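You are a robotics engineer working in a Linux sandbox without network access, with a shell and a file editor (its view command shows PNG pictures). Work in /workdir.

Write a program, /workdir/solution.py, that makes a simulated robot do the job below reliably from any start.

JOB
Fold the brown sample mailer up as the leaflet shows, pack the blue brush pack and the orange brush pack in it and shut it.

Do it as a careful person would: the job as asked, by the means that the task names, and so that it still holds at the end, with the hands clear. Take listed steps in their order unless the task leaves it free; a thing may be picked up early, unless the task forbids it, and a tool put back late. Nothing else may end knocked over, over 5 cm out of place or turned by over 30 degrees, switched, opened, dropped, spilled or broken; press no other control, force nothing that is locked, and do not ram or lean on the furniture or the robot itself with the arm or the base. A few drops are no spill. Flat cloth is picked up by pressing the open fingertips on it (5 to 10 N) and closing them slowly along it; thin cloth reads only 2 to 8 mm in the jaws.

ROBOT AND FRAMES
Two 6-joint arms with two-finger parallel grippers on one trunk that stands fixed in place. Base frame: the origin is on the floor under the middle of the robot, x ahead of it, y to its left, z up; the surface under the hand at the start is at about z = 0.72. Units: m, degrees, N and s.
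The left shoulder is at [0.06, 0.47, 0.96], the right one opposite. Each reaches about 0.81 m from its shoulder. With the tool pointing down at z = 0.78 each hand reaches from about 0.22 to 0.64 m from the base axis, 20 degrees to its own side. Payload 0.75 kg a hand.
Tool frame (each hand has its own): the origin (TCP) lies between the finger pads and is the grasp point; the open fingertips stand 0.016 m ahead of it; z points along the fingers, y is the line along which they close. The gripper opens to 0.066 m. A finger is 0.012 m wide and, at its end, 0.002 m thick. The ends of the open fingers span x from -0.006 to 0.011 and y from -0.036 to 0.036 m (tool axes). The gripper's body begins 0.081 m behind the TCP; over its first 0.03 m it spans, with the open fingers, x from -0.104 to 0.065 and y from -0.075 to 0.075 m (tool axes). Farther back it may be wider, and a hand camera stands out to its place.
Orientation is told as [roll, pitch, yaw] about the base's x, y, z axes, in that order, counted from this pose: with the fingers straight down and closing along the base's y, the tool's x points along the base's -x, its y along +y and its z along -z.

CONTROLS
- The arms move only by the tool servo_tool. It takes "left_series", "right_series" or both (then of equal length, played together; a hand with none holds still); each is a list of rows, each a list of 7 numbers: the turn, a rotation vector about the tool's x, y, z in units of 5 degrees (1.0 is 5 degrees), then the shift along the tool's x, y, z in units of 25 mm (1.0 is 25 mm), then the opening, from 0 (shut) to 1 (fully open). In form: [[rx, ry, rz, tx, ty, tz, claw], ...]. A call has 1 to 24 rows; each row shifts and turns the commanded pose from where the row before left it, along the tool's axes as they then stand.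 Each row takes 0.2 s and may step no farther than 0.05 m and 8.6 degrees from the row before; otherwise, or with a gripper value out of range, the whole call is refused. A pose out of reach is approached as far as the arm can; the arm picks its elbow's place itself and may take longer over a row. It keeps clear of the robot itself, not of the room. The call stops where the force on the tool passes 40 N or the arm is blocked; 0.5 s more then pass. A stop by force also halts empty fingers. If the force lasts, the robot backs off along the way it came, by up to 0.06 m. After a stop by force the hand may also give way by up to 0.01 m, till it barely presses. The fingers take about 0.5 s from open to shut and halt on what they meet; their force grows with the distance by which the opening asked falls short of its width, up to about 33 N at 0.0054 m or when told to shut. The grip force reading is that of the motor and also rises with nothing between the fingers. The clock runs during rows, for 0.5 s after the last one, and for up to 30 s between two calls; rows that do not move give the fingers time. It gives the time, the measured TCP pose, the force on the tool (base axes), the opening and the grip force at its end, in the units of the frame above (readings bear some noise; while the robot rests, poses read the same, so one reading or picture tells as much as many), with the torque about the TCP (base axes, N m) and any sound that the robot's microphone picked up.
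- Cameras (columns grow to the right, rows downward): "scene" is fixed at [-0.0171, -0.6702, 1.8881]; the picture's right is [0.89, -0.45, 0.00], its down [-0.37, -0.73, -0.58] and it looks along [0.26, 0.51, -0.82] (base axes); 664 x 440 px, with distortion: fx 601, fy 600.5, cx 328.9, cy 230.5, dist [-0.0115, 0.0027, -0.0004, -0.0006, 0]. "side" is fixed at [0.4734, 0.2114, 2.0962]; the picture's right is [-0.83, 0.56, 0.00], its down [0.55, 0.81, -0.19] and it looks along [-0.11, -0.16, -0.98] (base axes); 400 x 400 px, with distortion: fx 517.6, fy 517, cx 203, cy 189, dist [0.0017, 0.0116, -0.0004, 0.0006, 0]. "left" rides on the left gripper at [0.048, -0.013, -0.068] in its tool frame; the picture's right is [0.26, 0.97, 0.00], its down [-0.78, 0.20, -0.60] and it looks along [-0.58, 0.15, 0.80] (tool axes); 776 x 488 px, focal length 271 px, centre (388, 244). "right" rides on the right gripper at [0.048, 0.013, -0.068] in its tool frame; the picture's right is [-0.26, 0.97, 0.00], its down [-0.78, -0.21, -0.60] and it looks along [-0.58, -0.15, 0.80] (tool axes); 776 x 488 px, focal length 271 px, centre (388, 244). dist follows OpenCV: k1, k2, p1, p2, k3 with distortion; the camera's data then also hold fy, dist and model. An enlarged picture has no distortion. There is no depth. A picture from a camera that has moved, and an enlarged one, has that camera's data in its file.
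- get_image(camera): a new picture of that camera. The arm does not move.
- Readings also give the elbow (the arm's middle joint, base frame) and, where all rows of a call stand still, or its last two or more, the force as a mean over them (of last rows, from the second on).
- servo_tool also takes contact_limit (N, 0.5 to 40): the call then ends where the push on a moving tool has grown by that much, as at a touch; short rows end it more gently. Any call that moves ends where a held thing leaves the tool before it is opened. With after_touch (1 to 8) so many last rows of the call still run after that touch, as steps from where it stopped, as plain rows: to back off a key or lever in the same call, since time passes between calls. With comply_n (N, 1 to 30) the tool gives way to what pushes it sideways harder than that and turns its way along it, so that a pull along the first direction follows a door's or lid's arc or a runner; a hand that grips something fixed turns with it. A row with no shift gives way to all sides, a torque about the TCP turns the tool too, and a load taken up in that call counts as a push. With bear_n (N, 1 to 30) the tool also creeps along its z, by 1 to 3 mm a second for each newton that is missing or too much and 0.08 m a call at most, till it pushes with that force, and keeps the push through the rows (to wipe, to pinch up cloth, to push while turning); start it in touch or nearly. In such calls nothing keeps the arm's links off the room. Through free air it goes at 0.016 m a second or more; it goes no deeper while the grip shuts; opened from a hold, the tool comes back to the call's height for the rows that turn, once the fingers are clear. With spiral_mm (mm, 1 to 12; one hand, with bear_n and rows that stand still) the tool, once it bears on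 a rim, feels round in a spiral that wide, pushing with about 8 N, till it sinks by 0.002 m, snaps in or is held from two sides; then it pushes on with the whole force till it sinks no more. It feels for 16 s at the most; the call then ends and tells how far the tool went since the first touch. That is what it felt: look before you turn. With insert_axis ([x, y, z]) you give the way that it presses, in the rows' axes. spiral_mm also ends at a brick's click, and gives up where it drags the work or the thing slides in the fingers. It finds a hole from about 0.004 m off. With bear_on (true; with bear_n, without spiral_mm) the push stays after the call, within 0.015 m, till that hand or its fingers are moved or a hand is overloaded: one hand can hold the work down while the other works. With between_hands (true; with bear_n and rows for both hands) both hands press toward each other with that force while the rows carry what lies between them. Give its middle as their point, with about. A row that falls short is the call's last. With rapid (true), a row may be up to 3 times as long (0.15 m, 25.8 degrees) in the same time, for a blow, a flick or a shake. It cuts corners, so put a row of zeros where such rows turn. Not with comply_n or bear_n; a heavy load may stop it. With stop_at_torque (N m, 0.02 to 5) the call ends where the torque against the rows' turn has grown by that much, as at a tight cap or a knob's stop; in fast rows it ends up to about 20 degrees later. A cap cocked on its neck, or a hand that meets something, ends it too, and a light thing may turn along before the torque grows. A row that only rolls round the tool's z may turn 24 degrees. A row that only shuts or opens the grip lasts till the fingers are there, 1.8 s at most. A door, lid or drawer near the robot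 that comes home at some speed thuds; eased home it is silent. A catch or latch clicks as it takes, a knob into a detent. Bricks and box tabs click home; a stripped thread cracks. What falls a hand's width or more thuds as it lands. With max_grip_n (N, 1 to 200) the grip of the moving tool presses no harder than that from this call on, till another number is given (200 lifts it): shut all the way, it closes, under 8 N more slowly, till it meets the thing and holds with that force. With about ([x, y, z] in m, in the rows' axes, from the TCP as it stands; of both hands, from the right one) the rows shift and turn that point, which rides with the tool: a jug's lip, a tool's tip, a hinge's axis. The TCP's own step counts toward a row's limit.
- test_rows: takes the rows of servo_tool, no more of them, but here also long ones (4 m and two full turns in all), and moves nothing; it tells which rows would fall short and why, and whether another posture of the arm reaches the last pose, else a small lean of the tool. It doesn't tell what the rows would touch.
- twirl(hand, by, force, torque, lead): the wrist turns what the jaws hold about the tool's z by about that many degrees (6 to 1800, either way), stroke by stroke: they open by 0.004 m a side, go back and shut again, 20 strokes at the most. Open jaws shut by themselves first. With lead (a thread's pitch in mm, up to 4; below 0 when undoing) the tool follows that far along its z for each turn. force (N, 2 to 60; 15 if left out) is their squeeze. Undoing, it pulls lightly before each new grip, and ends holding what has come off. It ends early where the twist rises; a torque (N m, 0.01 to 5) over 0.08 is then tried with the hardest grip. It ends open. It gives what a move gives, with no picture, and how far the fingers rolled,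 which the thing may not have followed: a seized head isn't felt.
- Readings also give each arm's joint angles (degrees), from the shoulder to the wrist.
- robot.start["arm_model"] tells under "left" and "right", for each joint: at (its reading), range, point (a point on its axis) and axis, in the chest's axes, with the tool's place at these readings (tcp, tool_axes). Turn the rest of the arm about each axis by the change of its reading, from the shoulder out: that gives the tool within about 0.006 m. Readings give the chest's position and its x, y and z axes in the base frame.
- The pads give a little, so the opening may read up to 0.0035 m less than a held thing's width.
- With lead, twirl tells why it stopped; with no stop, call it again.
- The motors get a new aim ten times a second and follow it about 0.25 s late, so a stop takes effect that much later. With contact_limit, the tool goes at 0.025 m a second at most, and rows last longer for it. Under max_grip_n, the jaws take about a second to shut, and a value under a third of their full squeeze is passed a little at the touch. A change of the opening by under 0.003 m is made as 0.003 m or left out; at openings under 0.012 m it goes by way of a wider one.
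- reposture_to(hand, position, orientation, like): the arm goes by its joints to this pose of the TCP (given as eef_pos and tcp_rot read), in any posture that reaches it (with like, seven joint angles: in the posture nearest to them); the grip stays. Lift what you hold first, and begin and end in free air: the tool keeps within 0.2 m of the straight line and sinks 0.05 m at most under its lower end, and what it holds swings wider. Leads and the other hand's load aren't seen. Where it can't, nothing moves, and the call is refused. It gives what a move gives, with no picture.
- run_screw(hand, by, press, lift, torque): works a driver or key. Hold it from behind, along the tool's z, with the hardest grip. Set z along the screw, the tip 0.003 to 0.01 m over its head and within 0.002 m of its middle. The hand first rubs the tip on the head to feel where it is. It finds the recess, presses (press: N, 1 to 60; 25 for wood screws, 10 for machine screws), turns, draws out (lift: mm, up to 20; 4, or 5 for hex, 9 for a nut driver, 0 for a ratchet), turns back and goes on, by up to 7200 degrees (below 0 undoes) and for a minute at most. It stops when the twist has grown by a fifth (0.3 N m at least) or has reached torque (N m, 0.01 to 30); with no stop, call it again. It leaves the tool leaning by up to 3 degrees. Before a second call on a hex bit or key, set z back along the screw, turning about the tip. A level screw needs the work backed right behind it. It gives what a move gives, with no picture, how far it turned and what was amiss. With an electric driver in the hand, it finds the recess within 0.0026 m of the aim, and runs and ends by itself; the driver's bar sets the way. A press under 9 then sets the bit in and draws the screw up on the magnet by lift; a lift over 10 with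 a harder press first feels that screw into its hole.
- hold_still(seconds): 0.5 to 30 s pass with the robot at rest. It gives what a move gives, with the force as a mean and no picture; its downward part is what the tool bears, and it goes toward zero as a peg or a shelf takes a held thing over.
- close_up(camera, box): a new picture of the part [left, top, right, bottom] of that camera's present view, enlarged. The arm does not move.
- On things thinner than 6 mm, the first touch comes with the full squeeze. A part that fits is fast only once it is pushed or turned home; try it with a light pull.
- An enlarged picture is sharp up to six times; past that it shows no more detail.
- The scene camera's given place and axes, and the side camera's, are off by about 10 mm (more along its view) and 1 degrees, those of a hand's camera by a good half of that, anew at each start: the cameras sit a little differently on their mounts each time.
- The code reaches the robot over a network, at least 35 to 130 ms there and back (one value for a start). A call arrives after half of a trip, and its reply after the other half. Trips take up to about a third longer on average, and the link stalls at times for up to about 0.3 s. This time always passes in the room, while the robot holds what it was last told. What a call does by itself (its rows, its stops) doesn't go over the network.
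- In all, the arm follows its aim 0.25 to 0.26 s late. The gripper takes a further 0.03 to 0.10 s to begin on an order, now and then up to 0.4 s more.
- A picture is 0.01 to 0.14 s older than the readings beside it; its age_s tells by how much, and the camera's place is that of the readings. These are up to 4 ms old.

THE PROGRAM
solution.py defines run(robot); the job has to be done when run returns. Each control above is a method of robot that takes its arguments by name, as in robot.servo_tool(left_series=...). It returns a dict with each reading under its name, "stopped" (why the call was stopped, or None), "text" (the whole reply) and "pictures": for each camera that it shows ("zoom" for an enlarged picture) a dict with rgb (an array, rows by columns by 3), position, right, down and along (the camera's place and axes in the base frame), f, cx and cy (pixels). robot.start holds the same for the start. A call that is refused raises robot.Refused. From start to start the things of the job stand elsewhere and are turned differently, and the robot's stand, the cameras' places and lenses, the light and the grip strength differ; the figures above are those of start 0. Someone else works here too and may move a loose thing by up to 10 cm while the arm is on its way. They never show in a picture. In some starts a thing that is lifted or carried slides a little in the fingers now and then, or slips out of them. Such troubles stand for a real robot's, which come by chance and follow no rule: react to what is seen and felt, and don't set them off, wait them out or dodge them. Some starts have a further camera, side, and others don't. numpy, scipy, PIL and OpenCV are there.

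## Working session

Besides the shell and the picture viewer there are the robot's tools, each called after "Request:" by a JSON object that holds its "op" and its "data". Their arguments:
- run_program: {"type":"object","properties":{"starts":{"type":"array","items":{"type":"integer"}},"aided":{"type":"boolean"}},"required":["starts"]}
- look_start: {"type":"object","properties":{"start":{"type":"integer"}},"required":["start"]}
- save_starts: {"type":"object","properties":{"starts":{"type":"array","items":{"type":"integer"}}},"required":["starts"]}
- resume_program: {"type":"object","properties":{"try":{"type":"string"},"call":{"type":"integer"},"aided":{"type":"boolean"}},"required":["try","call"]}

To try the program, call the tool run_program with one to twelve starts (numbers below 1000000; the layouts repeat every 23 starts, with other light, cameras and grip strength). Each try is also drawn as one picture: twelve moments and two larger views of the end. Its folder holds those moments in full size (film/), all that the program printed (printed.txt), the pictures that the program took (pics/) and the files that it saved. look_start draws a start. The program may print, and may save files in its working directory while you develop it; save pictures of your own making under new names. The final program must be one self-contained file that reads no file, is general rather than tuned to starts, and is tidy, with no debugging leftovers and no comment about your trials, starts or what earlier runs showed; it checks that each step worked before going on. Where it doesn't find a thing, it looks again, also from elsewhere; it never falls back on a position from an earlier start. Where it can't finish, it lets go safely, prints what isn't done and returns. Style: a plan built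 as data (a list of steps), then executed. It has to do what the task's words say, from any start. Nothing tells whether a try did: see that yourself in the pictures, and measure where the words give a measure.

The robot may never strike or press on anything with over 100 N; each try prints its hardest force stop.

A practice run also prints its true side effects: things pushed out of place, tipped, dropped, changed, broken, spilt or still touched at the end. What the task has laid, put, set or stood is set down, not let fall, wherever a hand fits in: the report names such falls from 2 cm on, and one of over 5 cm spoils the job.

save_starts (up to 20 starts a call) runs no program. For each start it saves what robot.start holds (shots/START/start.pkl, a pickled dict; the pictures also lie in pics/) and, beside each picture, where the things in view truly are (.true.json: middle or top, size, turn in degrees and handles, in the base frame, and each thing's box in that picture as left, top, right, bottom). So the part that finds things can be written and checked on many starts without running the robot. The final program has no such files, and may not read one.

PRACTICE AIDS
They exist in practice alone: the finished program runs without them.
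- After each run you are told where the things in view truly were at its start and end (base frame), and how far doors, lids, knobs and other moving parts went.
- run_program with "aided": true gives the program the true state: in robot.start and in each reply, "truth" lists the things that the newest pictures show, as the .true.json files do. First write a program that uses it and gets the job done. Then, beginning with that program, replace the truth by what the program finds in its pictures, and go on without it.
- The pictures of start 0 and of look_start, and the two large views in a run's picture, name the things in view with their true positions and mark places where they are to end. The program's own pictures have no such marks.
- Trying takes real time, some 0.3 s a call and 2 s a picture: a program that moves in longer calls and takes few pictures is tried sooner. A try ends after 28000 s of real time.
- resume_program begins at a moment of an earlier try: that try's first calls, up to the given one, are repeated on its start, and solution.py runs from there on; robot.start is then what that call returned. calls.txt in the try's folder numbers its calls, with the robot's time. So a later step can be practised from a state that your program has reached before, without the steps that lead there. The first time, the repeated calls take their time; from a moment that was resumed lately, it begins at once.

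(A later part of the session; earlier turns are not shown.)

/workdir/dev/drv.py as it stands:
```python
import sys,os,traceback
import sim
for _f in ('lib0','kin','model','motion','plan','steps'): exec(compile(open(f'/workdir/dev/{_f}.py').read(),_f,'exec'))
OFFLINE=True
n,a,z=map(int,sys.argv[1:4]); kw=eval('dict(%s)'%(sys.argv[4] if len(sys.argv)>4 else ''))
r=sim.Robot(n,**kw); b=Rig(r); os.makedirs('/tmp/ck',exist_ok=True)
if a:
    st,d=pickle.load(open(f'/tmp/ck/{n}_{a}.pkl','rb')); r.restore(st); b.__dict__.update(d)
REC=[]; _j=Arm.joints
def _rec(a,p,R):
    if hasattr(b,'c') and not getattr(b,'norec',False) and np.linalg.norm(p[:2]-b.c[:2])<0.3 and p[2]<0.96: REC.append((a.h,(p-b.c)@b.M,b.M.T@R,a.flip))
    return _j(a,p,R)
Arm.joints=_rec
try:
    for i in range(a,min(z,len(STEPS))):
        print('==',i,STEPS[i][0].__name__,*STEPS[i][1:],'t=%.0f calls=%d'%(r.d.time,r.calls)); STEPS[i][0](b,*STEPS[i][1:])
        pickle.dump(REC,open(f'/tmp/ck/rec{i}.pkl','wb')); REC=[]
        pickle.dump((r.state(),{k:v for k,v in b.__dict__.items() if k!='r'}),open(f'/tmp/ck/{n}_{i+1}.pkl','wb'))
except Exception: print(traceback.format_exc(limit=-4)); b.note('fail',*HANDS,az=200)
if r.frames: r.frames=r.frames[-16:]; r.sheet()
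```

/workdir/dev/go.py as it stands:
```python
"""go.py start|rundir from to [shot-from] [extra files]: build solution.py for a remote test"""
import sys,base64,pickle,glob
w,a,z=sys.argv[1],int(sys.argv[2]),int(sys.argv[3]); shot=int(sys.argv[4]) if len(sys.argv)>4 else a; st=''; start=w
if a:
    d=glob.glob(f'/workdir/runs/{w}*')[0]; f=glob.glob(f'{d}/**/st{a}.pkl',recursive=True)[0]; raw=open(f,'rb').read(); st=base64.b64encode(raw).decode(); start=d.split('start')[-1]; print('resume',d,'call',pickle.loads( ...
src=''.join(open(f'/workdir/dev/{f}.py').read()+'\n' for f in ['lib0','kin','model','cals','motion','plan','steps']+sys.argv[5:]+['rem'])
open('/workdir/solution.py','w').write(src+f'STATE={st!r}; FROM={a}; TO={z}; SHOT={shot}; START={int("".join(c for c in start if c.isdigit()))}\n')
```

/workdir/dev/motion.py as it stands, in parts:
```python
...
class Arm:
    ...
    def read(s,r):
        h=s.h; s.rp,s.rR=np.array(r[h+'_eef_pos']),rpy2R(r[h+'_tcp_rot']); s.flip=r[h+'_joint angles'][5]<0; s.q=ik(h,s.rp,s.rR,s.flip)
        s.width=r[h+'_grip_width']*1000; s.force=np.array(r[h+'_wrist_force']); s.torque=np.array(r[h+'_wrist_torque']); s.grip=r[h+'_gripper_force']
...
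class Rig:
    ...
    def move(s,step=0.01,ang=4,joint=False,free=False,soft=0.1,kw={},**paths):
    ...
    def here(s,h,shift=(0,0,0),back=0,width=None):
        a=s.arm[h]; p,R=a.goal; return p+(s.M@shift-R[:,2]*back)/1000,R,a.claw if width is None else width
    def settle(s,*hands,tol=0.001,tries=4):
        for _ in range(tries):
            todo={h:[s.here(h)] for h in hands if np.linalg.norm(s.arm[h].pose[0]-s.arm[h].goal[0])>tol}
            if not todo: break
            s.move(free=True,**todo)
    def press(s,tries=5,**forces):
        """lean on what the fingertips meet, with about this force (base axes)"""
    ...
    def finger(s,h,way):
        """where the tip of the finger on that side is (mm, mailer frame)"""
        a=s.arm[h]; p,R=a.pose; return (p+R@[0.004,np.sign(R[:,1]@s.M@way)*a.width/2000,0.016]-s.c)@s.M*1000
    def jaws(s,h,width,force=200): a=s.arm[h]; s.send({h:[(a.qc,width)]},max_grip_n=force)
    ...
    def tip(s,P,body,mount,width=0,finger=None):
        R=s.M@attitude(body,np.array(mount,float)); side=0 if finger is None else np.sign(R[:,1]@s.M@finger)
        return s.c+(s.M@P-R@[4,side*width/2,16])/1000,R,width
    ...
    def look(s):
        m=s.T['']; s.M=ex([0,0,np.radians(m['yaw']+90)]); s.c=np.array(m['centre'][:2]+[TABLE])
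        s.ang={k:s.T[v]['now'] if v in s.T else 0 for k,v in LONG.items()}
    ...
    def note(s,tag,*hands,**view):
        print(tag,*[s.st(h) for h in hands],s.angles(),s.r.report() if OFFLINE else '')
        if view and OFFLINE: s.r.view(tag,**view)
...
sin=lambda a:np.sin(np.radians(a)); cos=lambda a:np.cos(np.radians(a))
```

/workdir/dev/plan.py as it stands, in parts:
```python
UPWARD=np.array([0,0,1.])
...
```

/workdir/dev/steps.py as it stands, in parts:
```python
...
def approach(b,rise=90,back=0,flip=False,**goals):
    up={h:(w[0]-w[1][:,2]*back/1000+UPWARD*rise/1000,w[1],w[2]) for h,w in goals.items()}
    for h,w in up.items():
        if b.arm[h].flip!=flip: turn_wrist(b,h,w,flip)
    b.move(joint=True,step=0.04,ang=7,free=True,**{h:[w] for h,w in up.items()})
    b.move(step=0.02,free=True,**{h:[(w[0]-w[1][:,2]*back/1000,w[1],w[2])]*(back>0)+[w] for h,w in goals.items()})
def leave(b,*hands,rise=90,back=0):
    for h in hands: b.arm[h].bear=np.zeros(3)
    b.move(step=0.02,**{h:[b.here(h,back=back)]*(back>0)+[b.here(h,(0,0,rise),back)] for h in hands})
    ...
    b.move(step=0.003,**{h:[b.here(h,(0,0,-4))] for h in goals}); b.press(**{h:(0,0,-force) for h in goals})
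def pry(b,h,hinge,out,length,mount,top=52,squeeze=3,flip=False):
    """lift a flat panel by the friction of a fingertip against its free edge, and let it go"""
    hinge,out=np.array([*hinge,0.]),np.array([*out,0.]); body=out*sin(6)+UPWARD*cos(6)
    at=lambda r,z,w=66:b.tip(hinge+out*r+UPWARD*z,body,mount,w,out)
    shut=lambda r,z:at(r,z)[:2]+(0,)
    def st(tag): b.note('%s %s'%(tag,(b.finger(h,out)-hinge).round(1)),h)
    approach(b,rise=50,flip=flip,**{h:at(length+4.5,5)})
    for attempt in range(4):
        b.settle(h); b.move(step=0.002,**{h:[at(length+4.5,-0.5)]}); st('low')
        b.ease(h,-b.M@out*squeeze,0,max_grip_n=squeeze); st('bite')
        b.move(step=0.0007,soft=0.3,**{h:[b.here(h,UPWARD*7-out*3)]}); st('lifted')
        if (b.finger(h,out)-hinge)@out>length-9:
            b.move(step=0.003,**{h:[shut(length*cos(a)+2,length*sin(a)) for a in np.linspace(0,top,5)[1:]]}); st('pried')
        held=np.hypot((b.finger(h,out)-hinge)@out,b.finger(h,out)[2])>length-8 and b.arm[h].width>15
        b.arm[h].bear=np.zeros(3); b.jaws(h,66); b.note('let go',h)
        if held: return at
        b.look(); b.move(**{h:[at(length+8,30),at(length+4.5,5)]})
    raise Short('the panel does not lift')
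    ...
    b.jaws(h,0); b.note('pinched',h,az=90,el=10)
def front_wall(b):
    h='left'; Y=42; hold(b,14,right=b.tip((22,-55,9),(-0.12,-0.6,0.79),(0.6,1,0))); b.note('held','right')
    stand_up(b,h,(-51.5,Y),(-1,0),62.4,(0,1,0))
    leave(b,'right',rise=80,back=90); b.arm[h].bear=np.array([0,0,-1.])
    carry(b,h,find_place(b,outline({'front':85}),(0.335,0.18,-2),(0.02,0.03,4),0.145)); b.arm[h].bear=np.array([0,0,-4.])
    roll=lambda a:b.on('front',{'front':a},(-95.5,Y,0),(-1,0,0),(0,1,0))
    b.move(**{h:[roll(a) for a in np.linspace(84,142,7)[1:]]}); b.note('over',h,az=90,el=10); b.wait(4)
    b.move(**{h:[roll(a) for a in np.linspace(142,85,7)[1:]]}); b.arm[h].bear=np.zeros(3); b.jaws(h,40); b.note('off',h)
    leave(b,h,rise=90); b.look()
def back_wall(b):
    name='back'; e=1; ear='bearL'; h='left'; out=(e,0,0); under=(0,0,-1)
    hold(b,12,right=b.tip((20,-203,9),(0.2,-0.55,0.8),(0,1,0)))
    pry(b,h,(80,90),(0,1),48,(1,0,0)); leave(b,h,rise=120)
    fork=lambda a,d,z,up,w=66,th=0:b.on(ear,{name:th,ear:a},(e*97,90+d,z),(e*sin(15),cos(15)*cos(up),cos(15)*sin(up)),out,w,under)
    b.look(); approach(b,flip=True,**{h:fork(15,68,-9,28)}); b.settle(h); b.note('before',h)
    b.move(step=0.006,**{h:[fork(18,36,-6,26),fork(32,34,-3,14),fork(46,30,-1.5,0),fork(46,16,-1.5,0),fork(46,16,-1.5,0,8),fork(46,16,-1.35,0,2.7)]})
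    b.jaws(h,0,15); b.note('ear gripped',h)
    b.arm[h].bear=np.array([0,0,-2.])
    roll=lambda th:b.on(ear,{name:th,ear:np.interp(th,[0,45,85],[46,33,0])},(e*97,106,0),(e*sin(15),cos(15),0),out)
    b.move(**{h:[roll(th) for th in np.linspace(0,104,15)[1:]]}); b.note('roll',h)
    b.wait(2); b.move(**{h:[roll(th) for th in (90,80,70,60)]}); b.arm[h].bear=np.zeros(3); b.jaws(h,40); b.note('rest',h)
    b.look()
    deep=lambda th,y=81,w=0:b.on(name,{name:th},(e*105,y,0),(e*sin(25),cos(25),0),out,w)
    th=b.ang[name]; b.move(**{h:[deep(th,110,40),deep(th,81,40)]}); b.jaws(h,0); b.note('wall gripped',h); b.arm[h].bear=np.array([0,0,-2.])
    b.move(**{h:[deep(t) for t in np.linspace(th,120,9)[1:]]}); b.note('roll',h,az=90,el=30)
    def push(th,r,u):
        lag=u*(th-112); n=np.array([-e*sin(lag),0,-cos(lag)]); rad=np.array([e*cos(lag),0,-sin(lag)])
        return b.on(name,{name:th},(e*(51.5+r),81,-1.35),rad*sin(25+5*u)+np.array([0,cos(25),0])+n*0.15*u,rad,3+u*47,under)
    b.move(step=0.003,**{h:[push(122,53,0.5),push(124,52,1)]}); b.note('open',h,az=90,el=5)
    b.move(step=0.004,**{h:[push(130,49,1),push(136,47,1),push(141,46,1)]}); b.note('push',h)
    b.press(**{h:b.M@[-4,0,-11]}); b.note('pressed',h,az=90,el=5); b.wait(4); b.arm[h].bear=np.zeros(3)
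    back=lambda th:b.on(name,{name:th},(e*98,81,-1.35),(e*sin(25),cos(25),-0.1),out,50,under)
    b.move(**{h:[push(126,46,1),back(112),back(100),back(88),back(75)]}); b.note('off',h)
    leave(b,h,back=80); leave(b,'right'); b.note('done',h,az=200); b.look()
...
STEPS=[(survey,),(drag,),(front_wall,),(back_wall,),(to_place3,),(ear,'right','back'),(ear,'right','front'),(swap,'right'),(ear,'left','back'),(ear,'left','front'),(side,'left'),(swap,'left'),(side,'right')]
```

Request:
{"op": "resume_program", "data": {"try": "032_start12", "call": 12, "aided": true}}

```text
start 12: the program ran to its end; ended at 116 s after 43 calls; force stops 0; side effects: mailer is still touched; picture: runs/035_start12/film.png
truly, at the start (base frame, m): brown sample mailer middle [0.359, 0.101, 0.721], turned -59.0 degrees; blue brush pack middle [0.473, -0.228, 0.733], turned -70.0 degrees; brown sample mailer inside top [0.362, 0.103, 0.723], turned -59.0 degrees; orange brush pack middle [0.398, -0.256, 0.733], turned -70.0 degrees; black sample tray middle [0.435, -0.242, 0.724], turned -160.0 degrees; brown sample mailer front wall middle [0.288, 0.058, 0.721], turned to 0.0 degrees (shut 90.0, open 0.0); brown sample mailer left outer wall middle [0.295, 0.208, 0.721], turned to -0.0 degrees (shut 90.0, open 0.0); brown sample mailer back wall middle [0.43, 0.143, 0.721], turned to -0.0 degrees (shut 90.0, open 0.0); brown sample mailer left front ear middle [0.231, 0.155, 0.721], turned to -0.0 degrees (shut 90.0, open 0.0); brown sample mailer left back ear middle [0.371, 0.239, 0.721], turned to 0.0 degrees (shut 90.0, open 0.0); brown sample mailer left wall top middle [0.277, 0.238, 0.721], turned to -0.0 degrees (shut 90.0, open 0.0); brown sample mailer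 right outer wall middle [0.423, -0.007, 0.721], turned to -0.0 degrees (shut 90.0, open 0.0); brown sample mailer right front ear middle [0.347, -0.038, 0.721], turned to -0.0 degrees (shut 90.0, open 0.0); brown sample mailer left inner wall middle [0.259, 0.267, 0.721], turned to -0.0 degrees (shut 90.0, open 0.0); brown sample mailer right back ear middle [0.487, 0.046, 0.721], turned to 0.0 degrees (shut 90.0, open 0.0); brown sample mailer right inner wall middle [0.459, -0.066, 0.721], turned to -0.0 degrees (shut 90.0, open 0.0)
truly, at the end (base frame, m): brown sample mailer middle [0.373, 0.137, 0.721], turned -87.0 degrees; blue brush pack middle [0.473, -0.228, 0.733], turned -70.0 degrees; brown sample mailer inside top [0.377, 0.137, 0.723], turned -87.0 degrees; orange brush pack middle [0.398, -0.256, 0.733], turned -70.0 degrees; brown sample mailer front wall middle [0.29, 0.132, 0.722], turned to 0.0 degrees (shut 90.0, open 0.0); brown sample mailer left front ear middle [0.285, 0.244, 0.722], turned to 0.1 degrees (shut 90.0, open 0.0); brown sample mailer right outer wall middle [0.38, 0.012, 0.722], turned to 0.1 degrees (shut 90.0, open 0.0); brown sample mailer right back ear middle [0.461, 0.029, 0.722], turned to 0.1 degrees (shut 90.0, open 0.0); brown sample mailer back wall middle [0.456, 0.142, 0.722], turned to 0.0 degrees (shut 90.0, open 0.0); brown sample mailer right wall top middle [0.382, -0.023, 0.722], turned to -0.1 degrees (shut 90.0, open 0.0); brown sample mailer right front ear middle [0.298, 0.02, 0.722], turned to 0.0 degrees (shut 90.0, open 0.0); brown sample mailer left outer wall middle [0.365, 0.262, 0.722], turned to 0.0 degrees (shut 90.0, open 0.0); brown sample mailer right inner wall middle [0.384, -0.057, 0.722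], turned to 0.0 degrees (shut 90.0, open 0.0); brown sample mailer left wall top middle [0.363, 0.296, 0.722], turned to 0.3 degrees (shut 90.0, open 0.0); brown sample mailer right lid wing middle [0.543, 0.042, 0.722], turned to 0.0 degrees (shut 90.0, open 0.0); brown sample mailer lid middle [0.537, 0.146, 0.722], turned to -0.0 degrees (shut 90.0, open 0.0)
truly, parts that move: brown sample mailer front wall turns from 90 (shut) to 0 (open) degrees: 0 at the start, 0 to 6.7 on the way, 0 at the end; brown sample mailer left outer wall turns from 90 (shut) to 0 (open) degrees: -0 at the start, -0 to 0.1 on the way, 0 at the end; brown sample mailer back wall turns from 90 (shut) to 0 (open) degrees: -0 at the start, -0 to -0 on the way, 0 at the end; brown sample mailer left front ear turns from 90 (shut) to 0 (open) degrees: -0 at the start, -0 to 0.1 on the way, 0.1 at the end; brown sample mailer left back ear turns from 90 (shut) to 0 (open) degrees: 0 at the start, 0 to 0.1 on the way, 0.1 at the end; brown sample mailer left wall top turns from 90 (shut) to 0 (open) degrees: -0 at the start, -0 to 0.5 on the way, 0.3 at the end; brown sample mailer right outer wall turns from 90 (shut) to 0 (open) degrees: -0 at the start, -0 to 0.1 on the way, 0.1 at the end; brown sample mailer right front ear turns from 90 (shut) to 0 (open) degrees: -0 at the start, -0 to -0 on the way, 0 at the end
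== 2 front_wall 23.2 12
held r[ 22 -56   6] F[ 7  7 15] w0  |m [-1 -1] 0 t0 
low [-67.3  -0.    1. ] l[-86  42   4] F[-3  4  8] w66  |m [-1 -2] 0 t0 
bite [-60.6   0.2   1.5] l[-88  42   4] F[-5  2 -1] w50  |m [ 0 -2] -1 t0 
lifted [-59.8   1.    7.6] l[-87  43  10] F[-5  1 -3] w49 front=6 |m [ 1 -2] -1 t0 
pried [-5.5  0.8 54.4] l[-57  43  54] F[-1  1 -2] w0 front=0 |m [ 1 -2] -2 t0 
let go l[-56  42  56] F[ 1 -1 -1] w66  |m [ 1 -2] -2 t0 
low [-67.    0.8   1.1] l[-86  43   5] F[-1  4 10] w66  |m [0 0] 0 t0 
bite [-60.6   1.    1.6] l[-87  43   4] F[-4  1 -1] w50  |m [1 0] 0 t0 
lifted [-59.9   1.4   8.5] l[-86  43  11] F[-5  0 -4] w50 front=7 |m [1 0] 0 t0 
pried [-6.3  1.3 54.9] l[-58  43  55] F[-1  1 -2] w0 front=0 |m [2 0] -1 t0 
let go l[-57  43  56] F[ 0  1 -3] w66  |m [2 0] -1 t0 
low [-67.6   1.3   1. ] l[-86  43   4] F[-4  6  9] w66  |m [-1  0] 0 t0 
bite [-61.8   1.4   1.6] l[-86  43   4] F[-4  3 -1] w54  |m [0 0] 0 t0 
lifted [-60.6   2.4   7.5] l[-87  44  10] F[-4  1 -4] w51 front=6 |m [0 0] 0 t0 
pried [-6.1  1.2 53.3] l[-58  43  53] F[ 0  0 -2] w0 front=0 |m [1 0] 0 t0 
let go l[-57  43  54] F[ 0  0 -2] w66  |m [1 0] 0 t0 
low [-67.4   1.1   0.7] l[-86  43   4] F[-4  5 15] w66  |m [0 0] 0 t0 
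bite [-60.5   1.1   1.5] l[-87  43   4] F[-3 -2 -2] w50  |m [0 0] -1 t0 
lifted [-59.3   2.1   6.3] l[-87  44   9] F[-6  1 -4] w48 front=4 |m [1 0] -1 t0 
pried [-5.9  1.1 53.7] l[-57  43  54] F[-1  0 -2] w0 front=0 |m [2 0] -2 t0 
let go l[-57  42  55] F[ 1 -1 -2] w66  |m [2 0] -2 t0 
Traceback (most recent call last):
  File "solution.py", line 458, in front_wall
    stand_up(b,h,(-51.5,Y),(-1,0),62.4,(0,1,0))
    ~~~~~~~~^^^^^^^^^^^^^^^^^^^^^^^^^^^^^^^^^^^
  File "solution.py", line 452, in stand_up
    at=pry(b,h,hinge,out,length,mount)
  File "solution.py", line 449, in pry
    raise Short('the panel does not lift')
<run_path>.Short: the panel does not lift

fail l[-87  43   8] F[-1  2  2] w66 r[ 22 -55   7] F[ 2  1 18] w0  |m [0 0] 0 t0
```

```bash
cd /workdir/dev; cat > x1.py <<'E'
def lever(b,h,hinge,out,length,mount,top=40,flip=False,squeeze=8,force=14):
    """stand one fingertip on a hinge, squeeze the panel's free edge with the other and roll the hand"""
    hinge,out=np.array([*hinge,0.]),np.array([*out,0.]); wide=min(66,length+5)
    at=lambda a,w,r=0,z=0:b.tip(hinge+out*r+UPWARD*(2.7+2*sin(max(a,0))+z),UPWARD*cos(a)-out*sin(a),mount,w,-out)
    def st(tag): b.note('%s %s %s'%(tag,(b.finger(h,-out)-hinge).round(1),(b.finger(h,out)-hinge).round(1)),h)
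    r=length+3-wide
    approach(b,rise=50,flip=flip,**{h:at(-2.2,wide,r,4)}); b.settle(h); b.move(step=0.002,**{h:[at(-2.2,wide,r,-0.5)]}); st('low')
    b.press(tries=1,**{h:(0,0,-force)}); st('pressed'); b.jaws(h,0,squeeze); st('bite')
    b.move(step=0.004,ang=2,**{h:[at(a,length+1,-1)[:2]+(0,) for a in np.linspace(0,top,5)[1:]]}); st('rolled')
    b.arm[h].bear=np.zeros(3); b.jaws(h,66); leave(b,h,back=25,rise=40); b.note('let go',h)
def exp(b):
    lever(b,'left',(-18,163),(0,1),61.8,(1,0,0),30); b.look()
    lever(b,'left',(80,90),(0,1),48,(1,0,0)); b.look()
    lever(b,'left',(-51.5,42),(-1,0),62.4,(0,1,0)); b.look()
STEPS[2]=(exp,)
E
sed -i "s/^OFFLINE=True/OFFLINE=True\nif os.environ.get('X'): exec(compile(open('\/workdir\/dev\/'+os.environ['X']+'.py').read(),'x','exec'))/" drv.py; cp /tmp/ck/12_3.pkl /tmp/ck/keep.pkl; X=x1 python3 drv.py 12 2 3 | cut -c1-190;  cp /tmp/ck/keep.pkl /tmp/ck/12_3.pkl; python3 go.py 032 2 3 9 x1
```

```text
== 2 exp t=20 calls=13
low [-0.  -1.2  2.6] [ 0.  64.8  0.1] l[-18 195   1] F[-1  0  3] w66 topL=-0 |m [0 0] -0 t0 L.tipm>topL:3
pressed [-0.  -1.2  2.6] [ 0.  64.8  0.1] l[-18 195   1] F[ 2  0 15] w66  |m [0 0] -0 t0 L.tipp>table:12 L.tipm>topL:3
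bite [0.1 2.6 2.4] [ 0.  64.7  0.1] l[-18 197   1] F[ 0  2 26] w62 topL=-2 innerL=2 |m [0 3] -0 t0 L.tipp>table:18 L.tipm>topL:12 L.tipp>innerL:10
rolled [-0.3  3.6  3.7] [-0.6 54.1 33.2] l[-18 192  18] F[-1  3 12] w59 topL=0 innerL=33 |m [1 2] 0 t0 L.tipm>topL:23 L.tipp>innerL:14 L.tipm>innerL:13
let go l[-18 177  81] F[0 0 0] w66 innerL=16 |m [ 4 -7] 1 t0 L.tipp>innerL:44 L.tipm>innerL:40
low [-0.2 -1.9  2.7] [-0.2 51.1  0.7] l[ 80 115   2] F[-1  0  1] w53  |m [0 0] -0 t0 L.tipm>back:1
pressed [-0.3 -1.9  2.6] [-0.2 51.1  0.6] l[ 80 115   2] F[ 0  0 15] w53  |m [0 0] -0 t0 L.tipm>back:15
bite [-0.3 -1.4  2.6] [-0.3 48.4  0.6] l[ 80 114   2] F[-1  1 17] w50  |m [0 0] 0 t0 L.tipm>back:17 L.tipp>bearL:8
rolled [-0.5  0.6  4.5] [-0.5 34.8 33.2] l[ 79 108  19] F[ 0  1 13] w45 bearL=42 |m [ 0 -1] 0 t0 L.tipm>back:15 L.tipp>bearL:13 L.tipm>bearL:14
  ! stopped: force
Traceback (most recent call last):
  File "x", line 13, in exp
    return _j(a,p,R)
  File "x", line 10, in lever
    REC=[]; _j=Arm.joints
    
  File "motion", line 107, in jaws
  File "motion", line 62, in send
Short: force

fail l[ 80 115  26] F[-2 -1 18] w65 r[ -17 -195   62] F[0 0 0] w0 bearL=0 |m [ 1 -6] -0 t0 L.tipp>bearL:42 L.tipm>bearL:47
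resume /workdir/runs/032_start12 call 12
```

Request:
{"op": "resume_program", "data": {"try": "032_start12", "call": 12, "aided": true}}

```text
start 12: the program ran to its end; ended at 98 s after 31 calls; force stops 0; side effects: mailer is still touched; mailer front is still touched; picture: runs/036_start12/film.png
truly, at the start (base frame, m): brown sample mailer middle [0.359, 0.101, 0.721], turned -59.0 degrees; blue brush pack middle [0.473, -0.228, 0.733], turned -70.0 degrees; brown sample mailer inside top [0.362, 0.103, 0.723], turned -59.0 degrees; orange brush pack middle [0.398, -0.256, 0.733], turned -70.0 degrees; black sample tray middle [0.435, -0.242, 0.724], turned -160.0 degrees; brown sample mailer front wall middle [0.288, 0.058, 0.721], turned to 0.0 degrees (shut 90.0, open 0.0); brown sample mailer left outer wall middle [0.295, 0.208, 0.721], turned to -0.0 degrees (shut 90.0, open 0.0); brown sample mailer back wall middle [0.43, 0.143, 0.721], turned to -0.0 degrees (shut 90.0, open 0.0); brown sample mailer left front ear middle [0.231, 0.155, 0.721], turned to -0.0 degrees (shut 90.0, open 0.0); brown sample mailer left back ear middle [0.371, 0.239, 0.721], turned to 0.0 degrees (shut 90.0, open 0.0); brown sample mailer left wall top middle [0.277, 0.238, 0.721], turned to -0.0 degrees (shut 90.0, open 0.0); brown sample mailer right outer wall middle [0.423, -0.007, 0.721], turned to -0.0 degrees (shut 90.0, open 0.0); brown sample mailer right front ear middle [0.347, -0.038, 0.721], turned to -0.0 degrees (shut 90.0, open 0.0); brown sample mailer left inner wall middle [0.259, 0.267, 0.721], turned to -0.0 degrees (shut 90.0, open 0.0); brown sample mailer right back ear middle [0.487, 0.046, 0.721], turned to 0.0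 degrees (shut 90.0, open 0.0); brown sample mailer right inner wall middle [0.459, -0.066, 0.721], turned to -0.0 degrees (shut 90.0, open 0.0)
truly, at the end (base frame, m): brown sample mailer middle [0.381, 0.14, 0.771], turned -83.0 degrees; blue brush pack middle [0.473, -0.228, 0.733], turned -70.0 degrees; brown sample mailer inside top [0.385, 0.14, 0.772], turned -83.0 degrees; orange brush pack middle [0.398, -0.256, 0.733], turned -70.0 degrees; brown sample mailer front wall middle [0.304, 0.129, 0.794], turned to 16.9 degrees (shut 90.0, open 0.0); brown sample mailer right front ear middle [0.319, 0.018, 0.792], turned to 0.0 degrees (shut 90.0, open 0.0); brown sample mailer left front ear middle [0.29, 0.241, 0.795], turned to 0.1 degrees (shut 90.0, open 0.0); brown sample mailer right inner wall middle [0.406, -0.053, 0.768], turned to 0.1 degrees (shut 90.0, open 0.0); brown sample mailer right wall top middle [0.401, -0.019, 0.769], turned to -0.1 degrees (shut 90.0, open 0.0); brown sample mailer right outer wall middle [0.397, 0.016, 0.769], turned to 0.1 degrees (shut 90.0, open 0.0); brown sample mailer left outer wall middle [0.366, 0.264, 0.773], turned to 0.0 degrees (shut 90.0, open 0.0); brown sample mailer left wall top middle [0.361, 0.298, 0.773], turned to -0.1 degrees (shut 90.0, open 0.0); brown sample mailer left inner wall middle [0.358, 0.332, 0.778], turned to 9.3 degrees (shut 90.0, open 0.0); brown sample mailer back wall middle [0.462, 0.15, 0.756], turned to -0.0 degrees (shut 90.0, open 0.0); brown sample mailer left back ear middle [0.448, 0.261, 0.764], turned to 17.1 degrees (shut 90.0, open 0.0); brown sample mailer right back ear middle [0.475, 0.038, 0.755], turned to 0.0 degrees (shut 90.0, open 0.0)
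truly, parts that move: brown sample mailer front wall turns from 90 (shut) to 0 (open) degrees: 0 at the start, 0 to 42 on the way, 16.9 at the end; brown sample mailer left outer wall turns from 90 (shut) to 0 (open) degrees: -0 at the start, -0.1 to 0.1 on the way, 0 at the end; brown sample mailer back wall turns from 90 (shut) to 0 (open) degrees: -0 at the start, -0 to -0 on the way, -0 at the end; brown sample mailer left front ear turns from 90 (shut) to 0 (open) degrees: -0 at the start, -0 to 0.1 on the way, 0.1 at the end; brown sample mailer left back ear turns from 90 (shut) to 0 (open) degrees: 0 at the start, 0 to 42.1 on the way, 17.1 at the end; brown sample mailer left wall top turns from 90 (shut) to 0 (open) degrees: -0 at the start, -0.5 to 2.9 on the way, -0.1 at the end; brown sample mailer right outer wall turns from 90 (shut) to 0 (open) degrees: -0 at the start, -0 to 0.1 on the way, 0.1 at the end; brown sample mailer right front ear turns from 90 (shut) to 0 (open) degrees: -0 at the start, -0 to -0 on the way, 0 at the end
== 2 exp 23.2 12
low [ 0.5 -1.4  4. ] [ 0.8 64.1  1.3] l[-17 194   3] F[-2  1  9] w66  |m [0 0] 0 t0 
pressed [ 0.6 -1.3  3.9] [ 0.9 64.4  1.2] l[-17 195   3] F[ 1  0 21] w66  |m [0 0] 0 t0 
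bite [0.4 0.6 3.9] [ 0.4 61.7  1.4] l[-18 194   3] F[ 1 -1 15] w61  |m [0 2] 0 t0 
rolled [0.6 0.3 4.5] [ 0.7 52.3 34.5] l[-17 189  20] F[ 0  1 14] w60 topL=3 innerL=30 |m [0 2] 0 t0 
let go l[-18 176  81] F[-1  1 -1] w66 topL=-0 innerL=9 |m [0 0] 0 t0 
low [ 1.  -2.5  4.1] [ 1.  50.5  2. ] l[ 81 114   3] F[-4  1  4] w53  |m [0 1] 0 t0 
pressed [ 1.3 -2.3  4.1] [ 1.3 50.6  2. ] l[ 81 114   3] F[ 4  0 19] w53  |m [0 1] 0 t0 
bite [ 1.2 -1.1  4.2] [ 1.1 45.9  2.2] l[ 81 112   3] F[ 3 -2 15] w47  |m [0 1] 0 t0 
rolled [ 1.1 -0.3  5.2] [ 0.9 33.6 33.5] l[ 81 107  19] F[ 1  0 12] w44 bearL=42 |m [0 1] 0 t0 
let go l[78 93 81] F[ 1  0 -2] w66 bearL=17 |m [-1 -5] 0 t0 
low [0.8 1.2 3.7] [-65.    1.4   1.1] l[-84  43   2] F[-2  4  6] w66  |m [1 0] 0 t0 
pressed [1.4 1.4 3.6] [-64.3   1.5   0.9] l[-83  43   2] F[ 3 -4 19] w66  |m [1 0] 0 t0 
bite [-1.1  1.8  3.5] [-61.8   2.1   0.8] l[-83  44   2] F[ 3 -5 18] w61  |m [-1  0] 0 t0 
rolled [-0.7  0.3  5.1] [-47.    0.3  43.6] l[-75  42  24] F[-2  0 12] w60 front=42 |m [-1  0] 0 t0 
let go l[-60  45  84] F[ 2 -1 -2] w66 front=17 |m [15  4] -1 t10
```

View /workdir/runs/036_start12/film.png

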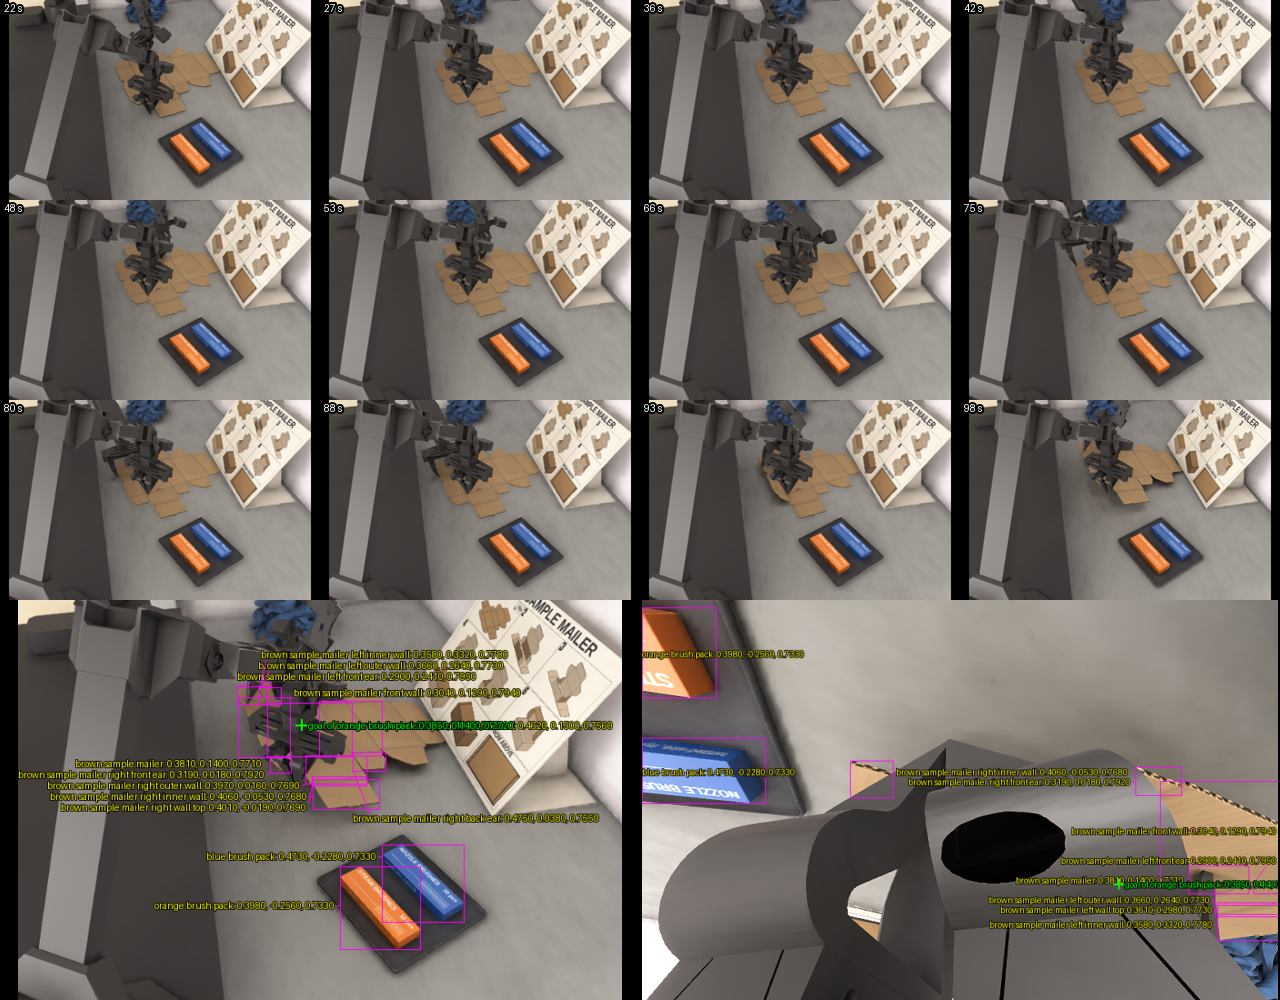

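```bash
cd /workdir/dev; python3 - <<'E'
s=open('steps.py').read()
a=s.index('def pry(b'); z=s.index('def front_wall(')
s=s[:a]+'''def lever(b,h,hinge,out,length,mount,top=48,flip=False):
    """stand one fingertip on a flat panel next to its hinge, squeeze its free edge with the other and roll the hand"""
    hinge,out=np.array([*hinge,0.]),np.array([*out,0.]); r=5.5
    def at(a,w,z=0): return b.tip(hinge+out*r*cos(a)+UPWARD*(2.7+(r-0.5)*sin(max(a,0))+z),UPWARD*cos(a)-out*sin(a),mount,w,-out)
    def st(tag): b.note('%s %s %s'%(tag,(b.finger(h,-out)-hinge).round(1),(b.finger(h,out)-hinge).round(1)),h)
    wide=length+4-r; lean=-np.degrees(2.5/wide)
    approach(b,rise=50,flip=flip,**{h:at(lean,wide,4)}); b.settle(h); b.move(step=0.002,**{h:[at(lean,wide,-0.5)]})
    b.press(tries=1,**{h:(0,0,-12)}); st('pressed'); b.jaws(h,0,7); st('bite')
    b.move(step=0.005,ang=3,**{h:[at(a,length-r)[:2]+(0,) for a in np.linspace(0,top,5)[1:]]}); st('rolled')
    b.arm[h].bear=np.zeros(3); b.move(kw={'max_grip_n':200},**{h:[b.here(h,width=b.arm[h].width+8),b.here(h,back=8,width=66),b.here(h,(0,0,10),25,66)]}); b.note('let go',h)
def stand_up(b,h,hinge,out,length,mount):
    """sweep a lifted panel upright with the outer finger and take hold of it"""
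    hinge,out=np.array([*hinge,0.]),np.array([*out,0.])
    at=lambda r,z,w=66:b.tip(hinge+out*r+UPWARD*z,out*sin(6)+UPWARD*cos(6),mount,w,out)
    b.move(step=0.015,ang=6,**{h:[at(length+6,45),at(length+6,9)]}); b.note('under',h)
    b.move(step=0.006,**{h:[at(length*cos(a),z,w) for a,z,w in ((18,9,66),(30,17,66),(45,29,56),(60,38,40),(72,42,24))]+[at(44*cos(84)+1.4,44,2.7)]})
    b.jaws(h,0); b.note('pinched',h,az=90,el=10)
'''+s[z:]
s=s.replace("    stand_up(b,h,(-51.5,Y)","    lever(b,h,(-51.5,Y),(-1,0),62.4,(0,1,0)); stand_up(b,h,(-51.5,Y)").replace("Y=42;","Y=48;")
s=s.replace("pry(b,h,(80,90),(0,1),48,(1,0,0)); leave(b,h,rise=120)","lever(b,h,(80,90),(0,1),48,(1,0,0)); leave(b,h,rise=100)")
open('steps.py','w').write(s)
E
python3 drv.py 12 2 4 | cut -c1-190 | head -19; python3 go.py 032 2 10 2
```

```text
== 2 front_wall t=20 calls=13
held r[ 22 -55   6] F[ 0  0 14] w0  |m [0 0] -0 t0 R.tipm>floor:10 R.tipp>floor:4
pressed [-5.6  0.1  2.6] [-66.5   0.    0.1] l[-88  48   1] F[ 0  0 11] w61  |m [0 0] -0 t0 R.tipp>floor:5 R.tipm>floor:10 L.tipm>front:11
bite [-6.9  0.   2.5] [-62.9  -0.    0.1] l[-86  48   1] F[-2  1 22] w56  |m [0 0] 0 t0 R.tipp>floor:6 R.tipm>floor:12 L.tipp>front:8 L.tipm>front:15
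rolled [-3.9 -0.2  7. ] [-41.4  -0.2  48.5] l[-74  48  28] F[-1  0 13] w56 front=50 |m [-1  0] 0 t0 R.tipp>floor:6 R.tipm>floor:12 L.tipp>front:12 L.tipm>front:16
let go l[-56  48  54] F[0 0 0] w66 front=26 |m [0 0] -0 t0 R.tipp>floor:8 R.tipm>floor:14 L.tipp>front:43 L.tipm>front:22
under l[-87  48  12] F[0 0 0] w66  |m [0 0] -0 t0 R.tipp>floor:8 R.tipm>floor:14
pinched l[-56  47  45] F[-2  0 -5] w3 front=84 |m [0 0] -0 t0 R.tipp>floor:10 R.tipm>floor:15 L.tipp>front:34 L.tipm>front:32
carried to [ 0.335  0.18  -2.   ] l[-56  48  44] F[-1  0  1] w3 front=81 back=3 topL=0 |m [-1  0] -0 t2 R.tipp>floor:7 R.tipm>floor:13 L.tipp>front:46 L.tipm>front:55
over l[-17  48  27] F[-2 -1  2] w3 front=139 fearL=-1 fearR=-1 |m [8 1] 0 t2 L.tipp>front:47 L.tipm>front:46
off l[-57  50  43] F[0 0 0] w40 front=82 back=0 fearL=0 fearR=0 |m [-4  2] -0 t0 L.tipp>front:52 L.tipm>front:47
== 3 back_wall t=77 calls=35
pressed [-0.4  5.6  2.6] [-0.3 52.1  0.1] l[ 80 119   1] F[ 1  0 14] w47 topR=-1 innerR=1 |m [0 0] 0 t0 R.tipm>innerR:7 R.tipp>innerR:5 L.tipm>bearL:12 L.tipp>table:3
bite [-0.5  6.1  2.6] [-0.5 48.1  0.2] l[ 80 117   1] F[-1  0 16] w42  |m [0 0] 0 t0 L.tipp>bearL:7 L.tipm>bearL:13 R.tipp>innerR:6 R.tipm>innerR:8
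rolled [-0.2  3.   6.9] [-0.2 31.  37.9] l[ 80 107  22] F[-1  0 13] w42 bearL=51 |m [0 0] 0 t0 L.tipp>bearL:12 L.tipm>bearL:20 R.tipp>innerR:5 R.tipm>innerR:7
let go l[80 89 49] F[0 0 0] w66 bearL=27 |m [0 0] -0 t0 L.tipp>bearL:42 L.tipm>bearL:23 R.tipp>innerR:7 R.tipm>innerR:9 L.tipm>back:25
before l[ 97 136  34] F[0 0 0] w66  |m [0 0] 0 t0 R.tipp>innerR:7 R.tipm>innerR:9
ear gripped l[ 98 102  14] F[-1 -3  4] w3 bearL=46 |m [1 0] -0 t0 R.tipp>innerR:8 R.tipm>innerR:10 L.tipp>bearL:17 L.tipm>bearL:17
roll l[ 41 107  45] F[0 3 6] w3 back=103 lid=2 bearL=0 |m [0 0] -0 t0 L.tipp>bearL:17 L.tipm>bearL:17 R.tipp>innerR:8 R.tipm>innerR:10 L.cam>innerL:6
resume /workdir/runs/032_start12 call 12
```

```bash
cd /workdir/dev; python3 - <<'E'
s=open('steps.py').read()
s=s.replace("b.arm[h].bear=np.zeros(3); b.move(kw={'max_grip_n':200},**{h:[b.here(h,width=b.arm[h].width+8),b.here(h,back=8,width=66),b.here(h,(0,0,10),25,66)]})","a=b.arm[h]; a.bear=np.zeros(3); a.claw=a.width+4; b.move(kw={'max_grip_n':200},**{h:[b.here(h,(0,0,5),0,a.claw+4),b.here(h,(0,0,12),8,66),b.here(h,(0,0,18),22,66)]})")
open('steps.py','w').write(s)
E
python3 drv.py 12 2 4 | cut -c1-190 | grep "let go"; python3 go.py 032 2 10 2
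```

```text
let go l[-58  48  60] F[0 0 0] w66 front=25 |m [1 0] -0 t0 R.tipp>floor:10 R.tipm>floor:15 L.tipp>front:53 L.tipm>front:42
let go l[80 92 55] F[0 0 0] w66 bearL=26 |m [0 0] -0 t0 L.tipp>bearL:46 L.tipm>bearL:49 R.tipp>innerR:7 R.tipm>innerR:9
resume /workdir/runs/032_start12 call 12
```

Request:
{"op": "resume_program", "data": {"try": "032_start12", "call": 12, "aided": true}}

```text
start 12: the program ran to its end; ended at 223 s after 81 calls; force stops 0; side effects: none; picture: runs/037_start12/film.png
truly, at the start (base frame, m): brown sample mailer middle [0.359, 0.101, 0.721], turned -59.0 degrees; blue brush pack middle [0.473, -0.228, 0.733], turned -70.0 degrees; brown sample mailer inside top [0.362, 0.103, 0.723], turned -59.0 degrees; orange brush pack middle [0.398, -0.256, 0.733], turned -70.0 degrees; black sample tray middle [0.435, -0.242, 0.724], turned -160.0 degrees; brown sample mailer front wall middle [0.288, 0.058, 0.721], turned to 0.0 degrees (shut 90.0, open 0.0); brown sample mailer left outer wall middle [0.295, 0.208, 0.721], turned to -0.0 degrees (shut 90.0, open 0.0); brown sample mailer back wall middle [0.43, 0.143, 0.721], turned to -0.0 degrees (shut 90.0, open 0.0); brown sample mailer left front ear middle [0.231, 0.155, 0.721], turned to -0.0 degrees (shut 90.0, open 0.0); brown sample mailer left back ear middle [0.371, 0.239, 0.721], turned to 0.0 degrees (shut 90.0, open 0.0); brown sample mailer left wall top middle [0.277, 0.238, 0.721], turned to -0.0 degrees (shut 90.0, open 0.0); brown sample mailer right outer wall middle [0.423, -0.007, 0.721], turned to -0.0 degrees (shut 90.0, open 0.0); brown sample mailer right front ear middle [0.347, -0.038, 0.721], turned to -0.0 degrees (shut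 90.0, open 0.0); brown sample mailer left inner wall middle [0.259, 0.267, 0.721], turned to -0.0 degrees (shut 90.0, open 0.0); brown sample mailer right back ear middle [0.487, 0.046, 0.721], turned to 0.0 degrees (shut 90.0, open 0.0); brown sample mailer right inner wall middle [0.459, -0.066, 0.721], turned to -0.0 degrees (shut 90.0, open 0.0)
truly, at the end (base frame, m): brown sample mailer middle [0.331, 0.122, 0.721], turned -71.0 degrees; blue brush pack middle [0.473, -0.228, 0.733], turned -70.0 degrees; brown sample mailer inside top [0.335, 0.124, 0.723], turned -71.0 degrees; orange brush pack middle [0.398, -0.256, 0.733], turned -70.0 degrees; brown sample mailer front wall middle [0.253, 0.095, 0.724], turned to 5.1 degrees (shut 90.0, open 0.0); brown sample mailer left front ear middle [0.217, 0.202, 0.724], turned to 0.0 degrees (shut 90.0, open 0.0); brown sample mailer back wall middle [0.396, 0.145, 0.748], turned to 57.5 degrees (shut 90.0, open 0.0); brown sample mailer lid middle [0.436, 0.159, 0.817], turned to 1.1 degrees (shut 90.0, open 0.0); brown sample mailer left outer wall middle [0.29, 0.24, 0.721], turned to 0.0 degrees (shut 90.0, open 0.0); brown sample mailer left back ear middle [0.355, 0.249, 0.749], turned to 10.5 degrees (shut 90.0, open 0.0); brown sample mailer left lid wing middle [0.401, 0.258, 0.817], turned to 1.5 degrees (shut 90.0, open 0.0); brown sample mailer left wall top middle [0.279, 0.273, 0.722], turned to 0.3 degrees (shut 90.0, open 0.0); brown sample mailer tuck flap middle [0.475, 0.172, 0.884], turned to -0.0 degrees (shut 90.0, open 0.0); brown sample mailer left inner wall middle [0.267, 0.305, 0.722], turned to -0.0 degrees (shut 90.0, open 0.0); brown sample mailer right front ear middle [0.291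, -0.011, 0.724], turned to 0.6 degrees (shut 90.0, open 0.0); brown sample mailer right lid wing middle [0.47, 0.059, 0.817], turned to 0.6 degrees (shut 90.0, open 0.0)
truly, parts that move: brown sample mailer front wall turns from 90 (shut) to 0 (open) degrees: 0 at the start, 0 to 5.1 on the way, 5.1 at the end; brown sample mailer left outer wall turns from 90 (shut) to 0 (open) degrees: -0 at the start, -0.3 to 0.3 on the way, 0 at the end; brown sample mailer back wall turns from 90 (shut) to 0 (open) degrees: -0 at the start, -0.1 to 119.2 on the way, 57.5 at the end; brown sample mailer left front ear turns from 90 (shut) to 0 (open) degrees: -0 at the start, -0 to 0.1 on the way, 0 at the end; brown sample mailer left back ear turns from 90 (shut) to 0 (open) degrees: 0 at the start, 0 to 50.1 on the way, 10.5 at the end; brown sample mailer left wall top turns from 90 (shut) to 0 (open) degrees: -0 at the start, -0 to 0.5 on the way, 0.3 at the end; brown sample mailer right outer wall turns from 90 (shut) to 0 (open) degrees: -0 at the start, -0.6 to 0.4 on the way, 0 at the end; brown sample mailer right front ear turns from 90 (shut) to 0 (open) degrees: -0 at the start, -0 to 0.6 on the way, 0.6 at the end
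 -0.    0.9] l[-86  48   2] F[ 2  0 16] w57  |m [-1 -2] 0 t0 
rolled [-18.8   3.   14.6] [-29.1   3.   26.2] l[-75  51  20] F[-2  2  1] w16 front=4 |m [-2 -3] 0 t0 
let go l[-58  49  62] F[ 0  1 -1] w66  |m [-2 -3] 0 t0 
under l[-88  48  13] F[-1  0  2] w66  |m [-2 -3] 0 t0 
pinched l[-56  48  45] F[0 0 0] w0  |m [-2 -3] 0 t0 
carried to [ 0.335  0.18  -2.   ] l[-56  46  44] F[ 2 -2 -3] w0  |m [ 29 -49] 10 t0 
over l[-19  49  26] F[-4  2  1] w0  |m [ 29 -49] 10 t0 
off l[-56  48  45] F[ 2 -2 -1] w40  |m [ 29 -49] 10 t0 
== 3 back_wall 93.0 41
pressed [0.4 6.1 4.1] [ 0.4 52.   1.7] l[ 80 119   3] F[ 1  1 17] w46  |m [2 1] 0 t0 
bite [-0.5  7.   4. ] [-0.8 45.6  1.6] l[ 79 116   3] F[ 3 -4 15] w39  |m [1 1] 0 t0 
rolled [1.1 2.3 9.7] [ 0.8 28.1 38.2] l[ 81 105  24] F[ 1  0 12] w38 bearL=50 |m [1 1] 0 t0 
let go l[79 91 54] F[-1  0 -2] w66 bearL=16 |m [2 1] 0 t0 
before l[ 97 136  35] F[1 0 2] w66  |m [0 0] 0 t0 
  ! stopped in row 21 (left hand): the held thing left the tool; the commanded pose is now the measured one
ear gripped l[96 97 13] F[ 0 -4  2] w2 bearL=44 |m [-2  2] 0 t0 
roll l[ 45 103  55] F[1 1 5] w5 back=92 bearL=3 |m [-4  5] 0 t0 
rest l[ 75 103  51] F[ 2 -1 -3] w40 back=44 bearL=18 |m [4 7] 0 t0 
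wall gripped l[93 80 47] F[-3  1  3] w2 bearL=2 wingL=2 |m [ 0 -1] 0 t0 
roll l[31 79 57] F[1 1 5] w2 back=119 lid=1 bearL=3 wingL=3 |m [ 6 -3] -2 t0 
open l[ 3 85 42] F[-2  0 -3] w50 back=71 bearL=9 wingL=2 |m [-43 -12] 12 t0 
push l[-2 83 28] F[1 0 2] w50 back=69 bearL=5 wingL=3 |m [-45 -13] 13 t0 
pressed l[-16  82  21] F[4 0 6] w49  |m [-52 -15] 15 t0 
off l[44 83 60] F[-2 -1  2] w50 back=58 bearL=10 wingL=2 |m [-38 -11] 11 t0 
done l[ 59 156 182] F[ 1  0 -2] w50  |m [-38 -11] 11 t0 
== 4 to_place3 206.2 87
  ! left hand out of reach, approached as far as the arm can: row 2 (row 2: the arm would meet the robot's body; short by 0.041 m and 7.0 degrees)
Traceback (most recent call last):
  File "solution.py", line 382, in approach
    b.move(joint=True,step=0.04,ang=7,free=True,**{h:[w] for h,w in up.items()})
    ~~~~~~^^^^^^^^^^^^^^^^^^^^^^^^^^^^^^^^^^^^^^^^^^^^^^^^^^^^^^^^^^^^^^^^^^^^^^
  File "solution.py", line 228, in move
    s.send(orders,**kw)
    ~~~~~~^^^^^^^^^^^^^
  File "solution.py", line 211, in send
    elif why or 'out of reach' in s.last['text']: raise Short(why)
                                                  ^^^^^^^^^^^^^^^^
<run_path>.Short: None

fail l[-23  43 140] F[3 3 2] w32 r[ -47 -278  421] F[2 0 1] w0  |m [0 0] 0 t0
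```

```bash
cd /workdir/runs/037_start12; head -8 printed.txt
```

```text
== 2 front_wall 23.2 12
held r[ 21 -56   6] F[ 7  7 15] w0  |m [-1 -2] 0 t0 
pressed [-4.9 -0.2  3.5] [-65.8  -0.3   0.9] l[-87  48   2] F[ 0  0 21] w61  |m [-1 -2] 0 t0 
bite [-6.   0.1  3.6] [-62.8  -0.    0.9] l[-86  48   2] F[ 2  0 16] w57  |m [-1 -2] 0 t0 
rolled [-18.8   3.   14.6] [-29.1   3.   26.2] l[-75  51  20] F[-2  2  1] w16 front=4 |m [-2 -3] 0 t0 
let go l[-58  49  62] F[ 0  1 -1] w66  |m [-2 -3] 0 t0 
under l[-88  48  13] F[-1  0  2] w66  |m [-2 -3] 0 t0 
pinched l[-56  48  45] F[0 0 0] w0  |m [-2 -3] 0 t0 
```

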